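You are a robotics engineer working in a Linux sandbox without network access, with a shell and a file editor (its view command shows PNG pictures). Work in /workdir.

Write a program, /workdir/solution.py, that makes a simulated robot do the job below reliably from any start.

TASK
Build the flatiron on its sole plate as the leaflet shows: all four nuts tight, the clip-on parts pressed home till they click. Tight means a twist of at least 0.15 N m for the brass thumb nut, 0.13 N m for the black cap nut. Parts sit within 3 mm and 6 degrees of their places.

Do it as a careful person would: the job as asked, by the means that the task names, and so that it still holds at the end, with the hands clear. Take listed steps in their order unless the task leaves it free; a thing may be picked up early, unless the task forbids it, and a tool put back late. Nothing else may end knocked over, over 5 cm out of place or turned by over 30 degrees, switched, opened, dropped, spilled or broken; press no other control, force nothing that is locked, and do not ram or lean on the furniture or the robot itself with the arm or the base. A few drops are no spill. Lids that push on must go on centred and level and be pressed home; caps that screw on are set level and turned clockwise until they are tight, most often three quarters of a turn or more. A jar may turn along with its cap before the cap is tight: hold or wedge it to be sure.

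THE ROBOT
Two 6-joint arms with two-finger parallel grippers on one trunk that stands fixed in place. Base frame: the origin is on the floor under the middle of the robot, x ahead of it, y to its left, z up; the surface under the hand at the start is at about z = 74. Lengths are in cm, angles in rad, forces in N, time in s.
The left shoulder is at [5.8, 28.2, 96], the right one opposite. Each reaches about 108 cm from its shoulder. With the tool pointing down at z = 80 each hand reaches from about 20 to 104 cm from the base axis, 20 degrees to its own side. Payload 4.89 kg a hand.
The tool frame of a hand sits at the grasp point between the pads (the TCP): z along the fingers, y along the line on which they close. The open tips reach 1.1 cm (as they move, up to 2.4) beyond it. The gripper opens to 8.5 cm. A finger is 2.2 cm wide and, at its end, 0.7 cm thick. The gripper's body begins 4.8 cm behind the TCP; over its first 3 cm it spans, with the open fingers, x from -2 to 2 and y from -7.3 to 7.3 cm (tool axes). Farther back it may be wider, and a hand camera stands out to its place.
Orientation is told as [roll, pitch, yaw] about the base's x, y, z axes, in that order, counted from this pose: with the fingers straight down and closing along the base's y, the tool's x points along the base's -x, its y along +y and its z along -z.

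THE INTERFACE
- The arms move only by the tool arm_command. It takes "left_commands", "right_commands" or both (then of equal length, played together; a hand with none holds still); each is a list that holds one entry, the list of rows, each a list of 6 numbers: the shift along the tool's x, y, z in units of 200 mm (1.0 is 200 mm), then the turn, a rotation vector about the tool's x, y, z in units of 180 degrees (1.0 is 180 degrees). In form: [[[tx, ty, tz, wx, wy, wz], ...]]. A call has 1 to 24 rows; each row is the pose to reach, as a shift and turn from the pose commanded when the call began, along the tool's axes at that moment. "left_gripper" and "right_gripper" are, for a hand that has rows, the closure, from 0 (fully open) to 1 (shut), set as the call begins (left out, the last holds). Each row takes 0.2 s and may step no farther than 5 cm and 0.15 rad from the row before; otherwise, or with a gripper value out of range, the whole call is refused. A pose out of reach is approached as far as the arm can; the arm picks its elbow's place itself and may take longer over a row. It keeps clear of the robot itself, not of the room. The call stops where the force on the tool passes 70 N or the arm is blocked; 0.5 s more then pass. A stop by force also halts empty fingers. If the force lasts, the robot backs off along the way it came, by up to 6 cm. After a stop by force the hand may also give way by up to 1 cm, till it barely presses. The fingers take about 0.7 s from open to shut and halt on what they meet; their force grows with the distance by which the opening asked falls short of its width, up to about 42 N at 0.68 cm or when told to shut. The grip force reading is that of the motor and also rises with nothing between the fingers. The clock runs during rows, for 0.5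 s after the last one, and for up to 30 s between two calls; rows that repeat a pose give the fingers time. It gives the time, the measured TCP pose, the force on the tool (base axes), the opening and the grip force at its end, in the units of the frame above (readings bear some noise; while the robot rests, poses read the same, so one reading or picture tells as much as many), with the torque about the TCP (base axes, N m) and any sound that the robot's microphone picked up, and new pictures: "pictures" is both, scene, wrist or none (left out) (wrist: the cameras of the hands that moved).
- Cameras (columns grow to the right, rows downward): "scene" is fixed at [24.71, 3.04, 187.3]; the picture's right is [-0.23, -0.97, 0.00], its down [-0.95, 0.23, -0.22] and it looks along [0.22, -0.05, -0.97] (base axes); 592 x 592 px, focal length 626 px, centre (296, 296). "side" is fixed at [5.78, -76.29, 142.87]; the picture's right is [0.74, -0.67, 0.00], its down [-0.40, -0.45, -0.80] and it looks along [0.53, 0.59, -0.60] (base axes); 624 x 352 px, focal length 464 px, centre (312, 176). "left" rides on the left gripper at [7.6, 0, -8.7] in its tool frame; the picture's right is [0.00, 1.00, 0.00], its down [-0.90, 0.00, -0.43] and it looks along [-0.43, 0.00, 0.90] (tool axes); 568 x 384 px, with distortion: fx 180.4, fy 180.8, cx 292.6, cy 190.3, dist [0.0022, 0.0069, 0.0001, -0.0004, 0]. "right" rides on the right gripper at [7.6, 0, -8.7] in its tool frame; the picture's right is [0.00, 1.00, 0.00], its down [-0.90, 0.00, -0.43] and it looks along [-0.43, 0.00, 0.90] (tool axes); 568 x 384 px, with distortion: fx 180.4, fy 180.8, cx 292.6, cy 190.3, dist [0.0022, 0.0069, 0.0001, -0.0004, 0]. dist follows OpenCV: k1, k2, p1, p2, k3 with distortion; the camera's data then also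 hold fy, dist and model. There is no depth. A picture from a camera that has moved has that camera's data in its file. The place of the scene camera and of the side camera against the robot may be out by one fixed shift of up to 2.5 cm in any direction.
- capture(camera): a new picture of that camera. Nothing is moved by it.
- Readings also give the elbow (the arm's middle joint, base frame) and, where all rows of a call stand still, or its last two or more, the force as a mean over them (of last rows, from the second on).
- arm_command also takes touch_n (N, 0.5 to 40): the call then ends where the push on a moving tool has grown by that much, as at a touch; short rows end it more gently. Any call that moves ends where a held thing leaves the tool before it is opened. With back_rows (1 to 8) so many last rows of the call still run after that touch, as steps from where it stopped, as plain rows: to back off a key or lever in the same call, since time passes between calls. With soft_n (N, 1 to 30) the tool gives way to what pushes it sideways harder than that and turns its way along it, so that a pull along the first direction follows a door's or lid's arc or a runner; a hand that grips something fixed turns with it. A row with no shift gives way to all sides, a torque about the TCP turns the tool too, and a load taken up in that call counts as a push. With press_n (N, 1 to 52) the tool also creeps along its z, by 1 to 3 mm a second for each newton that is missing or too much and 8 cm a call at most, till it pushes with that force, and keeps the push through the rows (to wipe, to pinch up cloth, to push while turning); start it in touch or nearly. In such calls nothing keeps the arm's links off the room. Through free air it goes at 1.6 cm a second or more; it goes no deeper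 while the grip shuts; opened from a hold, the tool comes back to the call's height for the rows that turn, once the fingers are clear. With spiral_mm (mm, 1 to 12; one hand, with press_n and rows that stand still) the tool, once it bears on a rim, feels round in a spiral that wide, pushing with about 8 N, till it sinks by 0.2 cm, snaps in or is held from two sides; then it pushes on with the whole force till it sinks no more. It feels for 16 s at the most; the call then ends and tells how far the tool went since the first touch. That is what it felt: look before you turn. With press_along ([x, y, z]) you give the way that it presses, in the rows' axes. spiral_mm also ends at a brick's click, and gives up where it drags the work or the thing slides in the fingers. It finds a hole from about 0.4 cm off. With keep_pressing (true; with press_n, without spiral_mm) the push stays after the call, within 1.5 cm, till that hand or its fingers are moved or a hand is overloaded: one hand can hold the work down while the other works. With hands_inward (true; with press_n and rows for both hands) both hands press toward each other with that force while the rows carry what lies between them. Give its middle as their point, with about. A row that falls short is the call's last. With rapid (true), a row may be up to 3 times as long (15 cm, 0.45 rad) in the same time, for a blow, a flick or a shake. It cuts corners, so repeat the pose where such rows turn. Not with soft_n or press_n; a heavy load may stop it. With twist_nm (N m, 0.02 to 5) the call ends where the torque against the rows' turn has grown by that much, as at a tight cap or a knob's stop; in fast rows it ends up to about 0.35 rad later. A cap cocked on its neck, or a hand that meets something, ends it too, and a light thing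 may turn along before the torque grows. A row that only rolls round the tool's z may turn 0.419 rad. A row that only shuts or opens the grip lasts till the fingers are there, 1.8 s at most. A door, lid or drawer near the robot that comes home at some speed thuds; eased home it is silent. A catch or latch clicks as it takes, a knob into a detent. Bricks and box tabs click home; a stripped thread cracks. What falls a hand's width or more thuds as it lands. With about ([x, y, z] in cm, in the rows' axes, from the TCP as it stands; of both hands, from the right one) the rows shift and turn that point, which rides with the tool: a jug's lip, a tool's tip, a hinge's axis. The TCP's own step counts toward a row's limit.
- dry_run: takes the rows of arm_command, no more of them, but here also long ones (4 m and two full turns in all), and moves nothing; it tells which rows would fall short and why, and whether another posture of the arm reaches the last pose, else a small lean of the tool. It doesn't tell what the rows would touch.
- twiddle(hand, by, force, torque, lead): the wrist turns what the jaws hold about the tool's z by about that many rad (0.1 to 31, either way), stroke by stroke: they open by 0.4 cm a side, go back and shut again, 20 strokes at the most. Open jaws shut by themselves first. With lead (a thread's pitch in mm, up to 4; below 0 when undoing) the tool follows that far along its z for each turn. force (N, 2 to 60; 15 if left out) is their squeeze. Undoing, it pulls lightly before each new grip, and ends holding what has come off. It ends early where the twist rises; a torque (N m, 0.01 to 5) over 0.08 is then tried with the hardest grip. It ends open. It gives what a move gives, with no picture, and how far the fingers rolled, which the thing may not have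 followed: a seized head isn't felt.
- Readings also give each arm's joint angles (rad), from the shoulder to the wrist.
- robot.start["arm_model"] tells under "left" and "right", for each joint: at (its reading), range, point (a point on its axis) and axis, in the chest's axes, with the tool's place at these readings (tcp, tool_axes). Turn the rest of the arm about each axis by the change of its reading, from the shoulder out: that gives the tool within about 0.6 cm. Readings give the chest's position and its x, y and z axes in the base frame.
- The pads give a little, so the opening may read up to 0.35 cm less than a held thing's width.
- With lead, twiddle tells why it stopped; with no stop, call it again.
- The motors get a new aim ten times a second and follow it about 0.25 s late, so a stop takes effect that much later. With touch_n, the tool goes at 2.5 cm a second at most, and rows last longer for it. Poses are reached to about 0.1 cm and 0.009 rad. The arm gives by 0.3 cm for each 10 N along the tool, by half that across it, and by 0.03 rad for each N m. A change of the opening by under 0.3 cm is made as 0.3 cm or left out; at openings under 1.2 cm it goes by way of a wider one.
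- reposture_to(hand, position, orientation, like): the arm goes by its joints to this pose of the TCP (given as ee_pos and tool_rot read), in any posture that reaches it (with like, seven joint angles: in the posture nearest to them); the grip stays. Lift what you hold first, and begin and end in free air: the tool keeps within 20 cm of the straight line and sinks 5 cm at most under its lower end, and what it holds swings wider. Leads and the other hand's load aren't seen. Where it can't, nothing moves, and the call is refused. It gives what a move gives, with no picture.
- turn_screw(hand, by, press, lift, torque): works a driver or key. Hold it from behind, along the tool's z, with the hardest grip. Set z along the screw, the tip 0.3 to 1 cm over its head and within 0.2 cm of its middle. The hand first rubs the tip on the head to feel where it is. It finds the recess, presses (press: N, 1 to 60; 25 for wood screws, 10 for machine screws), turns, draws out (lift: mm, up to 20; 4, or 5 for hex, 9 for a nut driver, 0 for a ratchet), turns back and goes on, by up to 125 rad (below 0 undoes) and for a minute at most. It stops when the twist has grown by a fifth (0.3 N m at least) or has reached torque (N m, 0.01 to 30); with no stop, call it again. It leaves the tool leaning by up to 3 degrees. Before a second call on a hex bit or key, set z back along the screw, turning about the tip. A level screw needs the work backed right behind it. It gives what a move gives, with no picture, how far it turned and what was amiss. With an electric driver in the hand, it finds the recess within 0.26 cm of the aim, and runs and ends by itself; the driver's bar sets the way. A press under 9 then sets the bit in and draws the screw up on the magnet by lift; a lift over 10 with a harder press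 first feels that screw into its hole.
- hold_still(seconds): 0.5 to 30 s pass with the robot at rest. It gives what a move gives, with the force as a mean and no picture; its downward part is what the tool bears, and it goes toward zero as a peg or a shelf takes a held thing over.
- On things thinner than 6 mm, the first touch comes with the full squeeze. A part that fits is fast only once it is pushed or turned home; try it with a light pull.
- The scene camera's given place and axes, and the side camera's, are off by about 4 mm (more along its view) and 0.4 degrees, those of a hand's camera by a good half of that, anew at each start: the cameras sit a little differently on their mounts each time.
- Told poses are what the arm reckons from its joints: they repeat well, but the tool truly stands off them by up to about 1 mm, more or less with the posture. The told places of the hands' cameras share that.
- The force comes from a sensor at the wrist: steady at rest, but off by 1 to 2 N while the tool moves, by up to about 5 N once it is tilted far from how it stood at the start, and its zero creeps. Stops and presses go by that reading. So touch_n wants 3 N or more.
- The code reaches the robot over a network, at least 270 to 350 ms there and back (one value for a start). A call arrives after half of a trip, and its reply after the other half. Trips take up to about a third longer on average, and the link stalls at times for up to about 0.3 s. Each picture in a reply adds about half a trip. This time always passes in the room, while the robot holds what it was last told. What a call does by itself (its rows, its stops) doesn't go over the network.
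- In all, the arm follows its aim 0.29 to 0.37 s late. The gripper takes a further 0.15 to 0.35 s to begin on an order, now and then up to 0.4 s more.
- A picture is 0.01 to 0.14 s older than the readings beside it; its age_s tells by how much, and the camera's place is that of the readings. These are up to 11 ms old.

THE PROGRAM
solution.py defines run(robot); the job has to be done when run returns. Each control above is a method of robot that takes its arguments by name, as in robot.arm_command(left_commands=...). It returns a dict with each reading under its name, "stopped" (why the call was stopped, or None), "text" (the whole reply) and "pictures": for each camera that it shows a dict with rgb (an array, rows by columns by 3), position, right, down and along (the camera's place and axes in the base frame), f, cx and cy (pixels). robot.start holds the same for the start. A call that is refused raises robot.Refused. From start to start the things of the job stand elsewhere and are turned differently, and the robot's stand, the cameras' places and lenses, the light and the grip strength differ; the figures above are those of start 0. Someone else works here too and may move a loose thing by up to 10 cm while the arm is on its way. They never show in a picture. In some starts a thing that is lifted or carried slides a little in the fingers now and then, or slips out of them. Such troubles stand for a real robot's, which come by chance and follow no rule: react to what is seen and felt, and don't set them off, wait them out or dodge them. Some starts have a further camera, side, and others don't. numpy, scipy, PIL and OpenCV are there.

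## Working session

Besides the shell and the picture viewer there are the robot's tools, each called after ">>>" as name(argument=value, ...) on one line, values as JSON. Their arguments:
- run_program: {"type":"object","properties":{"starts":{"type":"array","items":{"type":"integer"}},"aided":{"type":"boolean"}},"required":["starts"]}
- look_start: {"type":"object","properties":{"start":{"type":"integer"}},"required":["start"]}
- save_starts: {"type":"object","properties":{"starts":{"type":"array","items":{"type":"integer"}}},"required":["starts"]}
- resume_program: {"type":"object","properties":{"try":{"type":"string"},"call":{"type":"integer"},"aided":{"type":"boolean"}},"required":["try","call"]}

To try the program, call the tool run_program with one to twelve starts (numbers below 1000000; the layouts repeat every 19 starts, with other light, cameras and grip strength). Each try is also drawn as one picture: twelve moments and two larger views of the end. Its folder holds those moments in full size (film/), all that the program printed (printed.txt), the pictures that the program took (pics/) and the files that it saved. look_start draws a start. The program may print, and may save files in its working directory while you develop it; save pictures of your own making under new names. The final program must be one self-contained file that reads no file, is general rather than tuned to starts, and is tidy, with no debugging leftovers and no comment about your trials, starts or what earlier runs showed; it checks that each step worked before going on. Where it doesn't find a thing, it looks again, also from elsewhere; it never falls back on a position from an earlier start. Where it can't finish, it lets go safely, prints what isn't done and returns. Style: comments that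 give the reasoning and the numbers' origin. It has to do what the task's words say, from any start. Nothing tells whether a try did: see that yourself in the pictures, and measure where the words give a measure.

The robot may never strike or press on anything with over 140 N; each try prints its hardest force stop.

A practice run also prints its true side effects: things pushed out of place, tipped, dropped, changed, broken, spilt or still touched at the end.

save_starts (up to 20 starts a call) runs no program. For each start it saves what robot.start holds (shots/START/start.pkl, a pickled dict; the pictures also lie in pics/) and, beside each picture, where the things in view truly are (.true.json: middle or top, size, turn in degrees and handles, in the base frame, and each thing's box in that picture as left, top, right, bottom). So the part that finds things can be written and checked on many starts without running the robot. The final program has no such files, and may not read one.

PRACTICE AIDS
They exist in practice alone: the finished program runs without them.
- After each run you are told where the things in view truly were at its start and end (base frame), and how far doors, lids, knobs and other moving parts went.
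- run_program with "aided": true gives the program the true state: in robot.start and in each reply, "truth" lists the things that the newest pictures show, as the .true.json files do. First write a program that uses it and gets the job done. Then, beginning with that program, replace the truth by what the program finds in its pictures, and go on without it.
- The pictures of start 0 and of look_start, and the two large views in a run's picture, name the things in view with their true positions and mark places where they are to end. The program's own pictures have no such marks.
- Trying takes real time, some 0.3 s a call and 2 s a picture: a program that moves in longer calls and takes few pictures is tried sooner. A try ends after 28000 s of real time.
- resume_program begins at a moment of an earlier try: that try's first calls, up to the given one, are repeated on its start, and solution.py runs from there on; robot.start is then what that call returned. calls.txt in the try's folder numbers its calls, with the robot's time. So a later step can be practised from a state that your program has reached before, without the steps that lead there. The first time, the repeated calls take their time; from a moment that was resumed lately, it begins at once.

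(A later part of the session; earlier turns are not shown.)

```bash
cd /workdir; ls; wc -l src/*.py; free -m; nproc
```

```text
X18.pkl
__pycache__
build.py
calib2.py
calib3.py
calib_dims.py
cl.pkl
cl2.pkl
collector.py
data.py
dev.py
dims.py
dv.py
gt.pkl
head.txt
lg.sh
mk.sh
mock.py
mot.py
ov.py
pics
runs
shots
show.py
soleT.pkl
solution.py
src
src_018
src_020
start0
sub.py
sv.pkl
sv2.pkl
t1.py
t10.py
t11.py
t12.py
t13.py
t14.py
t15.py
t16.py
t17.py
t18.py
t19.py
t2.py
t20.py
t21.py
t22.py
t23.py
t24.py
t25.py
t26.py
t27.py
t28.py
t3.py
t30.py
t31.py
t4.py
t5.py
t6.py
t7.py
t8.py
t9.py
up.py
v
why.py
   184 src/a_geo.py
   157 src/b_parts.py
   257 src/c_view.py
   358 src/d_find.py
   264 src/e_arm.py
   199 src/f_bench.py
   250 src/g_plan.py
   127 src/h_hands.py
   301 src/i_task.py
  2097 total
               total        used        free      shared  buff/cache   available
Mem:            3984         279        3793          13          72        3705
Swap:              0           0           0
2
```

```bash
cd /workdir; cat head.txt; cat src/a_geo.py src/b_parts.py
```

```text
"""Builds the flatiron on its sole plate, in the order of the leaflet.

The hand cameras find the board and the parts: by colour and silhouette first, then by fitting each
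part's shape to the edges in close views. Parts that lie on their side are stood up, and each one is
looked at again in the fingers, lowered by touch and then pressed till it clicks or turned till it is
tight. Whenever a check fails, the hands are emptied and the bench is surveyed afresh.
"""
import copy
import functools
import itertools

import cv2
import numpy as np
from scipy.spatial import ConvexHull
from scipy.spatial.transform import Rotation

# ----------------------------------------------------------------------------
# Poses (4 x 4 matrices, cm and rad)
# ----------------------------------------------------------------------------

EX, EY, EZ = np.eye(3)
PI = np.pi
inv = np.linalg.inv
norm = np.linalg.norm


def unit(v):
    return v / np.maximum(norm(v, axis=-1, keepdims=True), 1e-9)


def pose(at=(0, 0, 0), turn=(0, 0, 0)):
    """A pose from a place and a rotation vector or matrix."""
    T = np.eye(4)
    turn = np.asarray(turn, float)
    T[:3, :3] = turn if turn.ndim == 2 else cv2.Rodrigues(turn)[0]
    T[:3, 3] = at
    return T


def turned(x=0.0, y=0.0, z=0.0):
    return pose(turn=(x, y, z))


def rotvec(T):
    return Rotation.from_matrix(T[:3, :3]).as_rotvec()


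def carry(T, points):
    return np.asarray(points, float) @ T[:3, :3].T + T[:3, 3]


def shifted(T, by):
    """T moved along the base axes."""
    return pose(by) @ T


def gap(A, B):
    """Distance and angle between two poses."""
    return norm(A[:3, 3] - B[:3, 3]), norm(rotvec(inv(A) @ B))


def between(A, B, s):
    T = A @ pose(turn=s * rotvec(inv(A) @ B))
    T[:3, 3] = (1 - s) * A[:3, 3] + s * B[:3, 3]
    return T


def heading(v):
    return np.arctan2(v[1], v[0])


def wrapped(angle):
    return (angle + PI) % (2 * PI) - PI


# ----------------------------------------------------------------------------
# Shapes: unions of convex pieces, with flat marks such as holes
# ----------------------------------------------------------------------------

def box(x, y, z, bevel=0.0):
    """Corners of a box given by three ranges; a bevel stands in for rounded edges."""
    lo, hi = np.array([x, y, z], float).T
    signs = np.array(list(itertools.product((-1, 1), repeat=3)))
    half = (hi - lo) / 2
    if bevel:
        return np.vstack([(lo + hi) / 2 + signs * (half - bevel * (1 - e)) for e in np.eye(3)])
    return (lo + hi) / 2 + signs * half


def ring(radius, z, x=0.0, y=0.0, sides=24):
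    a = (np.arange(sides) + 0.5) * 2 * PI / sides
    return np.c_[x + radius * np.cos(a), y + radius * np.sin(a), np.full(sides, z)]


def lathe(profile, x=0.0, y=0.0, sides=24):
    """Corners of a body of revolution from its (radius, height) pairs."""
    return np.vstack([ring(r, z, x, y, sides) for r, z in profile])


def iron_outline(rear, bend, tip, half, z, power=2.0, corner=0.5, nose=0.2):
    """The outline that all plates share: parallel from the heel to the bend, then curving to the nose."""
    u = np.linspace(0, 1, 11)
    x = np.r_[rear, rear + corner, bend + (tip - bend) * u]
    y = np.r_[half - corner, half, half - (half - nose) * u ** power]
    return np.c_[np.r_[x, x], np.r_[y, -y], np.full(2 * len(x), z)]


class Shape:
    """Holds the faces of convex pieces and sample points along their edges and marks.

    A mark is (loop of points, normal of the face that bears it, sign): the sign is -1 where the
    inside is darker than the face and 1 where it is lighter.
    """

    def __init__(self, pieces, marks=(), creases=True):
        self.pieces, self.marks = pieces, marks
        self.corners = np.vstack(pieces)
        self.planes, volumes, edges, first = [], [], [], 0
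        for points in pieces:
            hull = ConvexHull(points)
            faces = hull.equations
            volumes.append(hull.volume)
            self.planes.append(faces[np.unique(faces.round(5), axis=0, return_index=True)[1]])
            for i, (simplex, neighbours) in enumerate(zip(hull.simplices, hull.neighbors)):
                for k, j in enumerate(neighbours):
                    bend = faces[i, :3] @ faces[j, :3]
                    if j > i and bend < 0.99999:
                        a, b = np.delete(simplex, k) + first
                        n1, n2 = faces[i, :3], faces[j, :3]
                        edges.append((a, b, n1, n2, n1 + n2, creases and bend < 0.5, 0))
            first += len(points)
        for loop, normal, sign in marks:
            middle = loop.mean(0)
            for k in range(len(loop)):
                nxt = (k + 1) % len(loop)
                outward = (loop[k] + loop[nxt]) / 2 - middle
                edges.append((first + k, first + nxt, normal, normal, outward, True, sign))
            first += len(loop)
        self.vertices = np.vstack(list(pieces) + [m[0] for m in marks])
        a, b, n1, n2, outward, sharp, sign = map(np.array, zip(*edges))
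        length = norm(self.vertices[b] - self.vertices[a], axis=1)
        spacing = 0.1 + 0.06 * np.ptp(self.corners, axis=0).max() ** 0.6
        count = np.maximum(1, np.round(length / spacing)).astype(int)
        e = np.repeat(np.arange(len(a)), count)
        s = np.concatenate([(np.arange(n) + 0.5) / n for n in count])[:, None]
        self.ends = a[e], b[e], s  #DEV
        self.points = self.vertices[a[e]] * (1 - s) + self.vertices[b[e]] * s
        self.steps = (self.vertices[b[e]] - self.vertices[a[e]]) / count[e, None]
        self.n1, self.n2, self.outward = n1[e], n2[e], outward[e]
        self.sharp, self.sign = sharp[e], sign[e]
        self.middle = (self.corners.min(0) + self.corners.max(0)) / 2
        self.radius = norm(self.corners - self.middle, axis=1).max()
        self.centroid = np.average([p.mean(0) for p in pieces], axis=0, weights=volumes)

    def cloud(self):
        """Points on the edges and faces, about 0.3 cm apart."""
        cloud = [self.corners, self.points]
        for points, faces in zip(self.pieces, self.planes):
            ticks = [np.linspace(a, b, int((b - a) / 0.3) + 2) for a, b in zip(points.min(0), points.max(0))]
            grid = np.stack(np.meshgrid(*ticks), -1).reshape(-1, 3)
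            height = grid @ faces[:, :3].T + faces[:, 3]
            near = np.abs(height.max(1)) < 0.15
            cloud.append(grid[near] - faces[height[near].argmax(1), :3] * height[near].max(1, keepdims=True))
        cloud = np.vstack(cloud)
        return cloud[np.unique(np.round(cloud / 0.2), axis=0, return_index=True)[1]]

    def distance(self, points):
        """Distance from the surface, below 0 inside (a little short of the truth off the edges)."""
        return np.min([(points @ f[:, :3].T + f[:, 3]).max(1) for f in self.planes], axis=0)

    def hides(self, points, eye, margin=-0.02):
        """Whether the shape, grown by the margin, lies between each point and the eye."""
        hidden = np.zeros(len(points), bool)
        for f in self.planes:
            here = points @ f[:, :3].T + f[:, 3] - margin
            there = f[:, :3] @ eye + f[:, 3] - margin
            cross = here / np.where(np.abs(here - there) < 1e-9, 1e-9, here - there)
            enter = np.where(here > 0, np.where(there > 0, 2, cross), 0).max(1)
            leave = np.where((here <= 0) & (there > 0), cross, 1).min(1)
            hidden |= enter < leave
        return hidden

    def seen_from(self, eye):
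        """Indices of the samples that show from the eye, and which of them lie on the outline."""
        ray = eye - self.points
        f1, f2 = (ray * self.n1).sum(1) > 0, (ray * self.n2).sum(1) > 0
        i = np.flatnonzero((f1 != f2) | (f1 & self.sharp))
        if len(self.planes) > 1:
            i = i[~self.hides(self.points[i], eye)]
        return i, f1[i] != f2[i]

# ----------------------------------------------------------------------------
# The kit. Sizes in cm, measured in close pictures of the hand cameras. Each part has its origin
# in its bottom face, with x toward the iron's nose and z up once it is assembled.
# ----------------------------------------------------------------------------

TABLE_TOP = 74.0
BOARD_TOP = 74.89
SOLE_TOP = 75.6
STUD = 4.4  # the studs stand this far before and behind the spindle, which is the iron's origin


def hole(radius, z, x=0.0, y=0.0, facing=1, sign=-1):
    return ring(radius, z, x, y, 12), facing * EZ, sign


def plate(rear, bend, tip, half, thickness):
    return np.vstack([iron_outline(rear, bend, tip, half, z) for z in (0, thickness)])


def stud_holes(radius, z):
    return [hole(radius, z, x) for x in (-STUD, STUD)]


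# Ways to lie on a level surface.
UPRIGHT = np.eye(4)
UPSIDE_DOWN = turned(x=PI)
X_UP = turned(y=-PI / 2)
Y_UP = turned(x=PI / 2)
Y_DOWN = turned(x=-PI / 2)


class Grip:
    """Two opposite faces to pinch: the point midway, the axis across them and their distance.

    tips is the height of the finger tips on the part while it is fitted from above, chosen to clear
    what is round its seat; a grip without it serves only to turn the part over or set it aside.
    """

    def __init__(self, middle, across, width, tips=None):
        self.middle, self.across, self.width, self.tips = np.array(middle, float), across, width, tips


class Kind:
    """One kind of part.

    paints: the colour's name for each piece of the shape (the last one holds for the rest)
    rests:  the ways in which it may lie
    spin:   how often it looks the same in a turn about its z (0 for a round part)
    """

    def __init__(self, name, shape, paints, grips=(), rests=(UPRIGHT,), spin=1):
        self.name, self.shape, self.paints, self.grips, self.rests, self.spin = name, shape, paints, grips, rests, spin
        self.large = shape.radius > 5
        self.two_faced = any(rest is UPSIDE_DOWN for rest in rests)
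        self.twins = [turned(z=a) for a in np.linspace(0, 2 * PI, spin or 12, endpoint=False)]


# The steel sides of the sole mirror the board, so only its top face serves for fitting.
SOLE = Kind('sole plate', Shape([plate(-8.7, -4.0, 11.3, 5.0, -0.02)]), ['steel'])
# The plates are held where their sides are still parallel, just behind their centre of gravity.
HEATER = Kind(
    'heating element', Shape([plate(-7.6, -2.1, 7.6, 3, 0.4)], stud_holes(0.43, 0.4)), ['copper'],
    [Grip((x, 0, 0.2), EY, 6, tips) for tips in (-0.4, 0) for x in (-2.4, -4.5)])
INSULATOR = Kind('insulating plate', HEATER.shape, ['cream'], HEATER.grips)
PRESSURE_PLATE = Kind(
    'pressure plate',
    Shape([plate(-7.6, -2.1, 7.6, 3, 0.6), box((-3.57, -0.43), (-2.87, -1.43), (0.5, 1.2))], stud_holes(0.43, 0.6)),
    ['iron'], [Grip((x, 0, 0.3), EY, 6, tips) for x in (-2.4, -4.5) for tips in (0.03, 0.18)])
# The pockets on the pressure plate have walls of 0.6 cm, so the fingers stay above that.
BRASS_NUT = Kind(
    'brass nut', Shape([lathe([(1.08, 0), (1.08, 1.1)])], [hole(0.42, 1.1), hole(0.42, 0, facing=-1)]), ['brass'],
    [Grip((0, 0, 0.55), EY, 2.16, 0.35), Grip((0, 0, 0.55), EZ, 1.1)], (UPRIGHT, X_UP), spin=0)
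TERMINAL = Kind(
    'terminal block',
    Shape([box((-0.53, 0.53), (-1.69, 1.69), (0, 1.38))], [hole(0.3, 1.4, y=y) for y in (-1, 1)]), ['china'],
    [Grip((0, 0, 0.7), EY, 3.4, 0.72), Grip((0, 0, 0.7), EX, 1.1), Grip((0, 0, 0.7), EZ, 1.4)],
    (X_UP, UPRIGHT, UPSIDE_DOWN), spin=2)
# The fuse lies along its x, about its origin.
FUSE = Kind(
    'fuse', Shape([carry(X_UP, lathe([(0.36, -1.28), (0.44, -1.2), (0.44, 1.2), (0.36, 1.28)]))]), ['green'],
    [Grip((0, 0, 0), EY, 0.88, -0.2)], spin=2)
THERMOSTAT = Kind(
    'thermostat',
    Shape([box((-1.275, 1.275), (-0.86, 0.86), (0, 1.36)), lathe([(0.275, 1.3), (0.275, 3.8)], sides=12)]),
    ['blue', 'brass'], [Grip((0, 0, 0.68), EX, 2.55, 0.72), Grip((0, 0, 0.68), EY, 1.72)], (Y_UP, X_UP, UPRIGHT),
    spin=2)
# Only ahead of its middle and near its top is the cover narrow enough for the gripper.
COVER = Kind(
    'cover',
    Shape([np.vstack([iron_outline(-8.6, -3.54, 11.0, 4.82, 0), iron_outline(-8.4, -3.65, 10.18, 4.21, 3.5)])],
          stud_holes(0.28, 3.5) + [hole(0.43, 3.5)]), ['steel'], [Grip((2, 0, 2.9), EY, 7.95, 2.3)])
DECK = Kind(
    'deck',
    Shape([plate(-8, -0.15, 9.4, 3, 0.7)],
          stud_holes(0.28, 0.7) + [hole(0.43, 0.7), hole(0.28, 0.7, -7), hole(0.28, 0.7, 6.8)]), ['cream'],
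    [Grip((x, 0, 0.35), EY, 6, tips) for x in (-1.0, -3.0) for tips in (0.05, 0.2)])
CAP_NUT = Kind(
    'cap nut', Shape([lathe([(0.92, 0), (0.92, 1.15), (0.8, 1.42), (0.5, 1.58)])], [hole(0.26, 0, facing=-1)]),
    ['black'], [Grip((0, 0, 0.65), EY, 1.84, 0.3)], (UPRIGHT, UPSIDE_DOWN, X_UP), spin=0)
# Ten white dots grow clockwise from the dial's x axis; the leaflet has the smallest toward the nose.
DIAL = Kind(
    'dial',
    Shape([lathe([(1.96, 0), (1.96, 1.3)])],
          [hole(0.1 + k / 60, 1.37, 1.24 * np.cos(0.56 * k), -1.24 * np.sin(0.56 * k), sign=1) for k in range(10)]),
    ['dotted'], [Grip((0, 0, 0.65), turned(z=k * PI / 6)[:3, 1], 3.92, 0.3) for k in range(6)],
    (UPRIGHT, UPSIDE_DOWN, X_UP))
HANDLE = Kind(
    'handle',
    Shape([box((-4.68, 4.89), (-1.34, 1.34), (4.18, 5.98), 0.39),  # grip
           box((-7.68, 7.55), (-1.17, 1.17), (4.0, 5.45), 0.24),  # bar
           box((-7.7, -6.2), (-1.38, 1.38), (0, 4.55), 0.15),  # legs
           box((6.1, 7.5), (-0.97, 0.97), (0, 5), 0.15),
           box((-9.3, -7.5), (-1.18, 1.18), (0, 0.75)),  # foot, and its tab for the heel rest
           box((-8.81, -8.33), (-0.65, 0.65), (0.5, 1.96))]
          + [lathe([(0.28, 5), (0.28, 6.18)], x, sides=12) for x in (-6.63, 6.52)]  # pegs above and below
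          + [lathe([(0.29, -0.6), (0.29, 0.5)], x, sides=12) for x in (-7, 6.8)], creases=False),
    ['orange', 'cream'],
    [Grip((x, 0, 5.1), EY, 2.75, 4.1) for x in (-0.9, 1.4)] + [Grip((x, 0, 4.98), EZ, 1.97) for x in (-3.4, 3.6)],
    (Y_UP, Y_DOWN, UPRIGHT))
LAMP = Kind(
    'lamp', Shape([lathe([(0.66, 0), (0.66, 1.0), (0.55, 1.26), (0.25, 1.4)])], [hole(0.32, 0, facing=-1)]), ['red'],
    [Grip((0, 0, 0.6), EY, 1.32, 0.22)], (UPRIGHT, X_UP, UPSIDE_DOWN), spin=0)
HEEL_REST = Kind(
    'heel rest',
    Shape([box((-0.67, 0.67), (-2.69, 2.69), (0, 1.45)), box((-0.7, 0.7), (-2.67, 2.67), (1.0, 3.57), 0.16)],
          [(np.array([[x, y, 0] for x, y in ((-0.3, -0.75), (0.3, -0.75), (0.3, 0.75), (-0.3, 0.75))]), -EZ, -1)]),
    ['black'], [Grip((0, 0, 1.8), EY, 5.4, 1.0), Grip((0, 0, 1.8), EX, 1.4), Grip((0, 0, 1.8), EZ, 3.6)],
    (X_UP, UPRIGHT, UPSIDE_DOWN), spin=2)
# The cord guard lies on its cone, which is 0.13 rad steep.
CORD_GUARD = Kind(
    'cord guard', Shape([lathe([(0.8, 0), (0.8, 1.29), (0.5, 3.6)])], [hole(0.32, 0, facing=-1)]), ['slate'],
    [Grip((0, 0, 0.85), EY, 1.6, 0.25), Grip((0, 0, 1.8), EZ, 3.6)],
    (turned(y=-PI / 2 - 0.13), UPRIGHT, UPSIDE_DOWN), spin=0)

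# The board, with its origin in the middle of its top face and its long side along y. On it are two
# rails for the plates, two for the deck, a cradle for the fuse, two sockets for the handle, two
# small pegs and the six posts that keep the sole plate in place.
BOARD = Kind('board', Shape([box((-17, 17), (-43, 43), (-0.02, 0))]), ['wood'])
POSTS = [lathe([(0.65, 0), (0.65, 0.7)], x, y, 12)
         for x, y in ((7.2, 6.45), (4.05, 10.1), (-0.95, 10.1), (-4.15, 6.45), (4.9, -6.1), (-1.8, -6.05))]
SOCKETS = [lathe([(0.9, 0), (0.9, 0.75)], -11.5, y, 12) for y in (-22.25, -36.1)]
FITTINGS = Shape(
    [box((-14.3, 13.5), (y - 0.45, y + 0.45), (0, 0.93)) for y in (26.05, 36.15)]
    + [box((-4.2, -0.2), (y - 0.45, y + 0.45), (0, 0.93)) for y in (-22.2, -33.2)]
    + [box((-11.2, -9.8), (2.3, 3.6), (0, 0.85)), box((12.25, 12.75), (-14.7, -13.4), (0, 1.2))]
    + [lathe([(0.25, 0), (0.25, 0.8)], 12.5, -8.55, 6)] + SOCKETS + POSTS)
# The red posts look like the lamp, the sockets like brass nuts, and the white label like the terminal block.
DECOYS = {LAMP: Shape(POSTS), BRASS_NUT: Shape(SOCKETS), TERMINAL: Shape([box((-17, -15.5), (-8, 8), (0, 0.05))])}
# The table ends 4 cm short of the board; its edge and the floor beyond are left out of a first search.
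BEYOND = Shape([box((-60, -20.6), (-70, 70), (-0.9, -0.85))])
SOLE_ON_BOARD = pose((1.45, 0.85, SOLE_TOP - BOARD_TOP), (0, 0, -PI / 2))
STUDS = Kind('studs', Shape([lathe([(0.23, 0), (0.23, 5.2)], x, sides=8) for x in (-STUD, STUD)]), ['steel'])

# The leaflet is an A3 sheet that leans back by 27 degrees; its origin is in the middle of its foot.
LEAFLET = Kind('leaflet', Shape(
    [np.array([(x, y, z) for x, z in ((0, 0), (13.5, 26.5), (15, 0)) for y in (-21.5, 21.5)])]), ['china'])
```

```bash
cd /workdir; cat src/c_view.py
```

```text
# ----------------------------------------------------------------------------
# Pictures, and fitting shapes to their edges
# ----------------------------------------------------------------------------

# Brightness and two colour differences. Colour counts double, as shadows change it less.
CHANNELS = np.array([[1 / 3, 1 / 3, 1 / 3], [2, -2, 0], [1, 1, -2]], np.float32)


# Colours are told as the logarithms of brightness, red over green and green over blue, each less
# that of the board's wood in the same picture, which takes out exposure and cast. For each paint:
# its top faces, its side faces, and the spread about them.
TONES = np.array([[1 / 3, 1 / 3, 1 / 3], [1, -1, 0], [0, 1, -1]], np.float32)
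PAINTS = {
    'wood': ((0, 0, 0), (-0.5, 0, 0), (0.3, 0.04, 0.06)),
    'copper': ((0.0, 0.045, 0.16), (-0.3, 0.03, 0.12), (0.3, 0.03, 0.055)),
    'brass': ((-0.15, 0.05, 0.58), (-0.75, 0.18, 0.75), (0.42, 0.08, 0.17)),
    'black': ((-0.75, -0.21, -0.36), (-1.1, -0.1, -0.22), (0.23, 0.05, 0.06)),
    'dotted': ((-0.75, -0.21, -0.36), (-1.1, -0.1, -0.22), (0.27, 0.05, 0.06)),
    'iron': ((-0.16, -0.21, -0.34), (-0.5, -0.18, -0.3), (0.16, 0.04, 0.05)),
    'slate': ((0, -0.23, -0.38), (-0.35, -0.21, -0.34), (0.16, 0.03, 0.04)),
    'steel': ((0.28, -0.21, -0.33), (0.5, -0.21, -0.33), (0.13, 0.035, 0.045)),
    'cream': ((0.56, -0.2, -0.28), (0.12, -0.165, -0.24), (0.14, 0.035, 0.05)),
    'china': ((0.72, -0.22, -0.33), (0.1, -0.15, -0.26), (0.11, 0.035, 0.05)),
    'orange': ((0, 0.36, 0.31), (-0.3, 0.36, 0.35), (0.2, 0.07, 0.12)),
    'red': ((-0.28, 0.9, -0.24), (-0.65, 0.85, -0.05), (0.25, 0.2, 0.11)),
    'green': ((-0.07, -0.76, 0), (-0.45, -0.72, 0.06), (0.25, 0.14, 0.08)),
    'blue': ((-0.16, -0.49, -0.74), (-0.6, -0.36, -0.66), (0.2, 0.08, 0.1)),
}
PATTERNS = {'copper': 9, 'dotted': 5}  # pixels of zigzag or white dot that have to be bridged


def lookup(image, uv):
    """The image's values at pixel positions given in an array of any shape."""
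    size = uv.shape[:-1] + image.shape[2:]
    if not uv.size:
        return np.zeros(size)
    grid = uv.reshape(-1, uv.shape[-2], 2).astype(np.float32)
    return cv2.remap(image, grid, None, cv2.INTER_LINEAR, borderMode=cv2.BORDER_REPLICATE).reshape(size)


@functools.cache
def straightened(size, focal, centre, lens):
    """For each pixel, where a camera without distortion would show it."""
    K = np.array([[focal[0], 0, centre[0]], [0, focal[1], centre[1]], [0, 0, 1]])
    pixels = np.indices(size, np.float32)[::-1].reshape(2, -1).T
    return cv2.undistortPoints(pixels[:, None], K, np.array(lens), P=K).reshape(*size, 2)


class View:
    """A picture with its camera's pose. `screens` are (shape, pose) pairs that may hide things."""

    def __init__(self, picture, camera, screens=()):
        self.rgb = np.asarray(picture['rgb'], np.float32)
        self.focal = np.array([picture['f'], picture.get('fy', picture['f'])])
        self.centre = np.array([picture['cx'], picture['cy']]) - 0.5
        self.lens = picture.get('dist', np.zeros(5))
        self.camera = camera
        self.screens = list(screens)
        self.tones = np.log(self.rgb + 8) @ TONES.T
        self.wood = self.find_wood()
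        self.likenesses = {}

    def find_wood(self):
        """The board's tone: the commonest one among the pixels of a brownish hue."""
        tones = cv2.resize(self.tones, None, fx=0.2, fy=0.2, interpolation=cv2.INTER_AREA).reshape(-1, 3)
        wood = np.array([4.55, 0.26, 0.41], np.float32)
        for reach in (0.16, 0.08, 0.06):
            near = (norm(tones[:, 1:] - wood[1:], axis=1) < reach) & (tones[:, 0] > 3.6)
            if near.sum() > 20:
                wood = np.median(tones[near], axis=0)
        return wood

    def behind(self, screens):
        """The same picture with more screens."""
        view = copy.copy(self)
        view.screens = self.screens + list(screens)
        return view

    def likeness(self, *paints):
        """A picture of how well each pixel goes with any of the paints, from 0 to 1."""
        for paint in set(paints) - set(self.likenesses):
            for earlier in set(self.likenesses) - set(paints):
                del self.likenesses[earlier]
            top, side, spread = np.array(PAINTS[paint], np.float32)
            misfits = (np.square(self.tones - (self.wood + tone)) @ spread ** -2 for tone in (top, side))
            like = np.maximum(*(w / (1 + m / 8) ** 2 for w, m in zip((1, 0.6), misfits)))
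            self.likenesses[paint] = cv2.morphologyEx(like, cv2.MORPH_CLOSE, np.ones((PATTERNS.get(paint, 1),) * 2))
        return functools.reduce(np.maximum, (self.likenesses[paint] for paint in paints))

    @property
    def eye(self):
        return self.camera[:3, 3]

    def project(self, points):
        q = (points - self.eye) @ self.camera[:3, :3]
        xy = q[..., :2] / np.maximum(q[..., 2:], 0.1)
        x, y = np.clip(xy[..., 0], -2, 2), np.clip(xy[..., 1], -2, 2)
        k1, k2, p1, p2, _ = self.lens
        r2 = np.minimum(x * x + y * y, 4)  # the lens model holds only within the picture
        skew = np.stack([2 * p1 * x * y + p2 * (r2 + 2 * x * x), p1 * (r2 + 2 * y * y) + 2 * p2 * x * y], -1)
        return (xy * (1 + k1 * r2 + k2 * r2 * r2)[..., None] + skew) * self.focal + self.centre

    def uncovered(self, shapes, grown=3):
        """A mask that is 0 where the screens and these further (shape, pose) pairs show."""
        mask = np.ones(self.rgb.shape[:2], np.float32)
        for shape, T in self.screens + list(shapes):
            for points in shape.pieces:
                points = carry(inv(self.camera) @ T, points)
                depth = points[:, 2]
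                if depth.min() < 3:  # cut off what lies behind the camera
                    a, b = np.nonzero((depth < 3)[:, None] & (depth >= 3))
                    s = ((3 - depth[a]) / (depth[b] - depth[a]))[:, None]
                    points = np.vstack([points[depth >= 3], points[a] * (1 - s) + points[b] * s])
                if len(points):
                    pixels = points[:, :2] / points[:, 2:] * self.focal + self.centre
                    cv2.fillConvexPoly(mask, cv2.convexHull(np.rint(pixels).astype(np.int32)), 0)
        mask = lookup(mask, straightened(mask.shape, *map(tuple, (self.focal, self.centre, self.lens))))
        return cv2.erode(mask, np.ones((grown, grown)))

    def sees(self, points, border=3):
        uv = self.project(points)
        ok = ((uv > border) & (uv < np.array(self.rgb.shape[1::-1]) - 1 - border)).all(1)
        for shape, T in self.screens:
            if ok.any():
                back = inv(T)
                ok[ok] = ~shape.hides(carry(back, points[ok]), carry(back, self.eye), 0.08)
        return ok


class Edges:
    """For each sample of a shape that shows in the views, the edge strength across it (half-pixel steps)."""

    def __init__(self, kind, T, views, reach):
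        span = np.arange(-2 * reach - 4, 2 * reach + 5) / 2
        found = zip(*(self.read(kind, T, view, span) for view in views))
        self.index, self.outline, self.points, self.slope, self.length, profile, like = map(np.concatenate, found)
        change = profile[:, 4:] + profile[:, 3:-1] - profile[:, 1:-3] - profile[:, :-4]
        level = profile[:, :, 0].mean(1, keepdims=True) + 20
        sign = kind.shape.sign[self.index, None]
        e = np.where(sign == 0, norm(change, axis=2), np.maximum(-sign * change[..., 0], 0)) / level / 2
        lo, mid, hi = e[:, :-2], e[:, 1:-1], e[:, 2:]
        self.offsets = span[3:-3] + 0.25 * np.clip((hi - lo) / np.maximum(2 * mid - lo - hi, 1e-6), -1, 1)
        # Grain and the board's figure stay below a contrast of about 0.12.
        self.clear = mid ** 2 / (mid ** 2 + 0.12 ** 2) * (mid >= lo) * (mid > hi)
        # An outline counts fully only with the part's own colour 1.5 pixels inside it.
        self.clear *= np.where(self.outline[:, None], np.minimum(0.25 + 1.8 * like[:, :-6], 1), 1)
        self.appeal = self.clear * mid ** 0.3

    @staticmethod
    def read(kind, T, view, span):
        """Index, outline flag, place, pixels outward per cm of shift, length and profiles of the samples."""
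        shape = kind.shape
        i, outline = shape.seen_from(carry(inv(T), view.eye))
        points = carry(T, shape.points[i])
        ok = view.sees(points)
        i, outline, points = i[ok], outline[ok], points[ok]
        uv = view.project(points[:, None] + 0.01 * np.eye(4, 3, -1))
        slope = (uv[:, 1:] - uv[:, :1]) / 0.01
        along = np.einsum('ij,ijk->ik', shape.steps[i] @ T[:3, :3].T, slope)
        length = np.minimum(norm(along, axis=1), 4.0)
        along = unit(along)
        across = along[:, ::-1] * [1, -1]
        slope = np.einsum('ijk,ik->ij', slope, across)
        side = np.where((slope * (shape.outward[i] @ T[:3, :3].T)).sum(1) < 0, -1, 1)[:, None]
        line = uv[:, :1] + span[:, None] * (side * across)[:, None]
        profile = lookup(view.rgb, line + np.multiply.outer([-1, 0, 1], along)[:, :, None]).mean(0) @ CHANNELS.T
        return i, outline, points, side * slope, length, profile, lookup(view.likeness(*kind.paints), line)

    def nearest(self, width, expected=0.0):
        """Offset (pixels) and clearness (0 to 1) of the best edge near where each sample is expected."""
        miss = (self.offsets - np.reshape(expected, (-1, 1))) / width
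        best = np.argmax(self.appeal / (1 + miss ** 2), axis=1)
        rows = np.arange(len(best))
        return self.offsets[rows, best], self.clear[rows, best]

    def support(self):
        """How well the picture bears out each sample, from 0 to 1."""
        return (self.clear * np.exp(-(self.offsets / 0.9) ** 2)).max(1)

    def motion(self, centre, axes):
        """Pixels outward for each turn about the axes through the centre, and for each shift along them."""
        return np.c_[np.cross(self.points - centre, self.slope) @ axes, self.slope @ axes]


# How far a fit may move a pose: three turns (rad), then three shifts (cm).
FREE = (0.5, 0.5, 0.5, 1, 1, 1)
FLAT = (1e-4, 1e-4, 0.5, 1, 1, 0.2)
LEVEL = (1e-4, 1e-4, 0.5, 1, 1, 1e-3)


def nudged(T, centre, axes, step):
    return pose(centre + axes @ step[3:], axes @ step[:3]) @ pose(-centre) @ T


def trust(miss, width):
    """Weight of a pixel of edge; stray edges get next to none."""
    return 1 / (1 + (2 * miss / width) ** 2) ** 2


def fit(kind, T, views, slack=FREE, reaches=(6, 3, 2), axes=np.eye(3)):
    """Moves the pose until the shape's edges lie on those in the views, searching ever closer."""
    stiffness = np.diag(1 / np.square(slack))
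    moved = np.zeros(6)
    for reach in reaches:
        edges = Edges(kind, T, views, reach)
        centre = carry(T, kind.shape.middle)
        J = edges.motion(centre, axes)
        step = np.zeros(6)
        for width in reach * np.array([0.9, 0.65, 0.45]):
            offset, clear = edges.nearest(width, J @ step)
            weight = clear * edges.length * trust(offset - J @ step, width) / width
            step = np.linalg.solve(J.T @ (J * weight[:, None]) + stiffness, J.T @ (weight * offset) - stiffness @ moved)
        T = nudged(T, centre, axes, step)
        moved += step
    return T


def slide(kind, T, views, far, reach=10):
    """Tries a grid of shifts and small turns and gives the pose under which most edges are met, and their share."""
    edges = Edges(kind, T, views, reach)
    if not edges.outline.any():
        return T, 0.0
    centre = carry(T, kind.shape.middle)
    some = slice(None, None, len(edges.index) // 150 + 1)
    shifts = np.linspace(-far, far, 9)
    turns = (-0.1, -0.05, 0, 0.05, 0.1) if kind.large else (0,)
    lifts = (-0.5, -0.25, 0, 0.25, 0.5) if len(views) > 1 else (0,)
    steps = np.stack(np.meshgrid(0, 0, turns, shifts, shifts, lifts), -1).reshape(-1, 6)
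    near = cv2.dilate(edges.clear[some], np.ones((1, 3)))
    near = np.pad(cv2.blur(near, (3, 1)), ((0, 0), (1, 1)))
    columns = np.rint(2 * edges.motion(centre, np.eye(3))[some] @ steps.T).astype(int) + near.shape[1] // 2
    length = edges.length[some]
    met = length @ np.take_along_axis(near, np.clip(columns, 0, near.shape[1] - 1), 1) / length.sum()
    return nudged(T, centre, np.eye(3), steps[met.argmax()]), met.max()


def mark_contrast(kind, T, views):
    """For each view of a hole or screw, how much darker or yellower it is than the face round it."""
    contrasts = []
    for view, (loop, normal, _) in itertools.product(views, kind.shape.marks):
        middle = loop.mean(0)
        inner, outer = (carry(T, middle + s * (loop - middle)) for s in (0.45, 1.5))
        if unit(view.eye - inner[0]) @ T[:3, :3] @ normal > 0.3 and view.sees(outer).all():
            tones = [np.median(lookup(view.tones, view.project(points)), axis=0) for points in (inner, outer)]
            contrasts.append((tones[1] - tones[0]) @ (1, 0, -1))
    return contrasts


def agreement(kind, T, views):
    """The share of the outline that the views bear out; holes and creases add to it or take from it."""
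    edges = Edges(kind, T, views, 2)
    support, outline = edges.support(), edges.outline
    marks = kind.shape.sign[edges.index] != 0
    gain = np.where(outline, support, np.where(marks, support - 0.35, 0.5 * (support - 0.2)))
    return gain @ edges.length / (edges.length[outline].sum() + 3)
```

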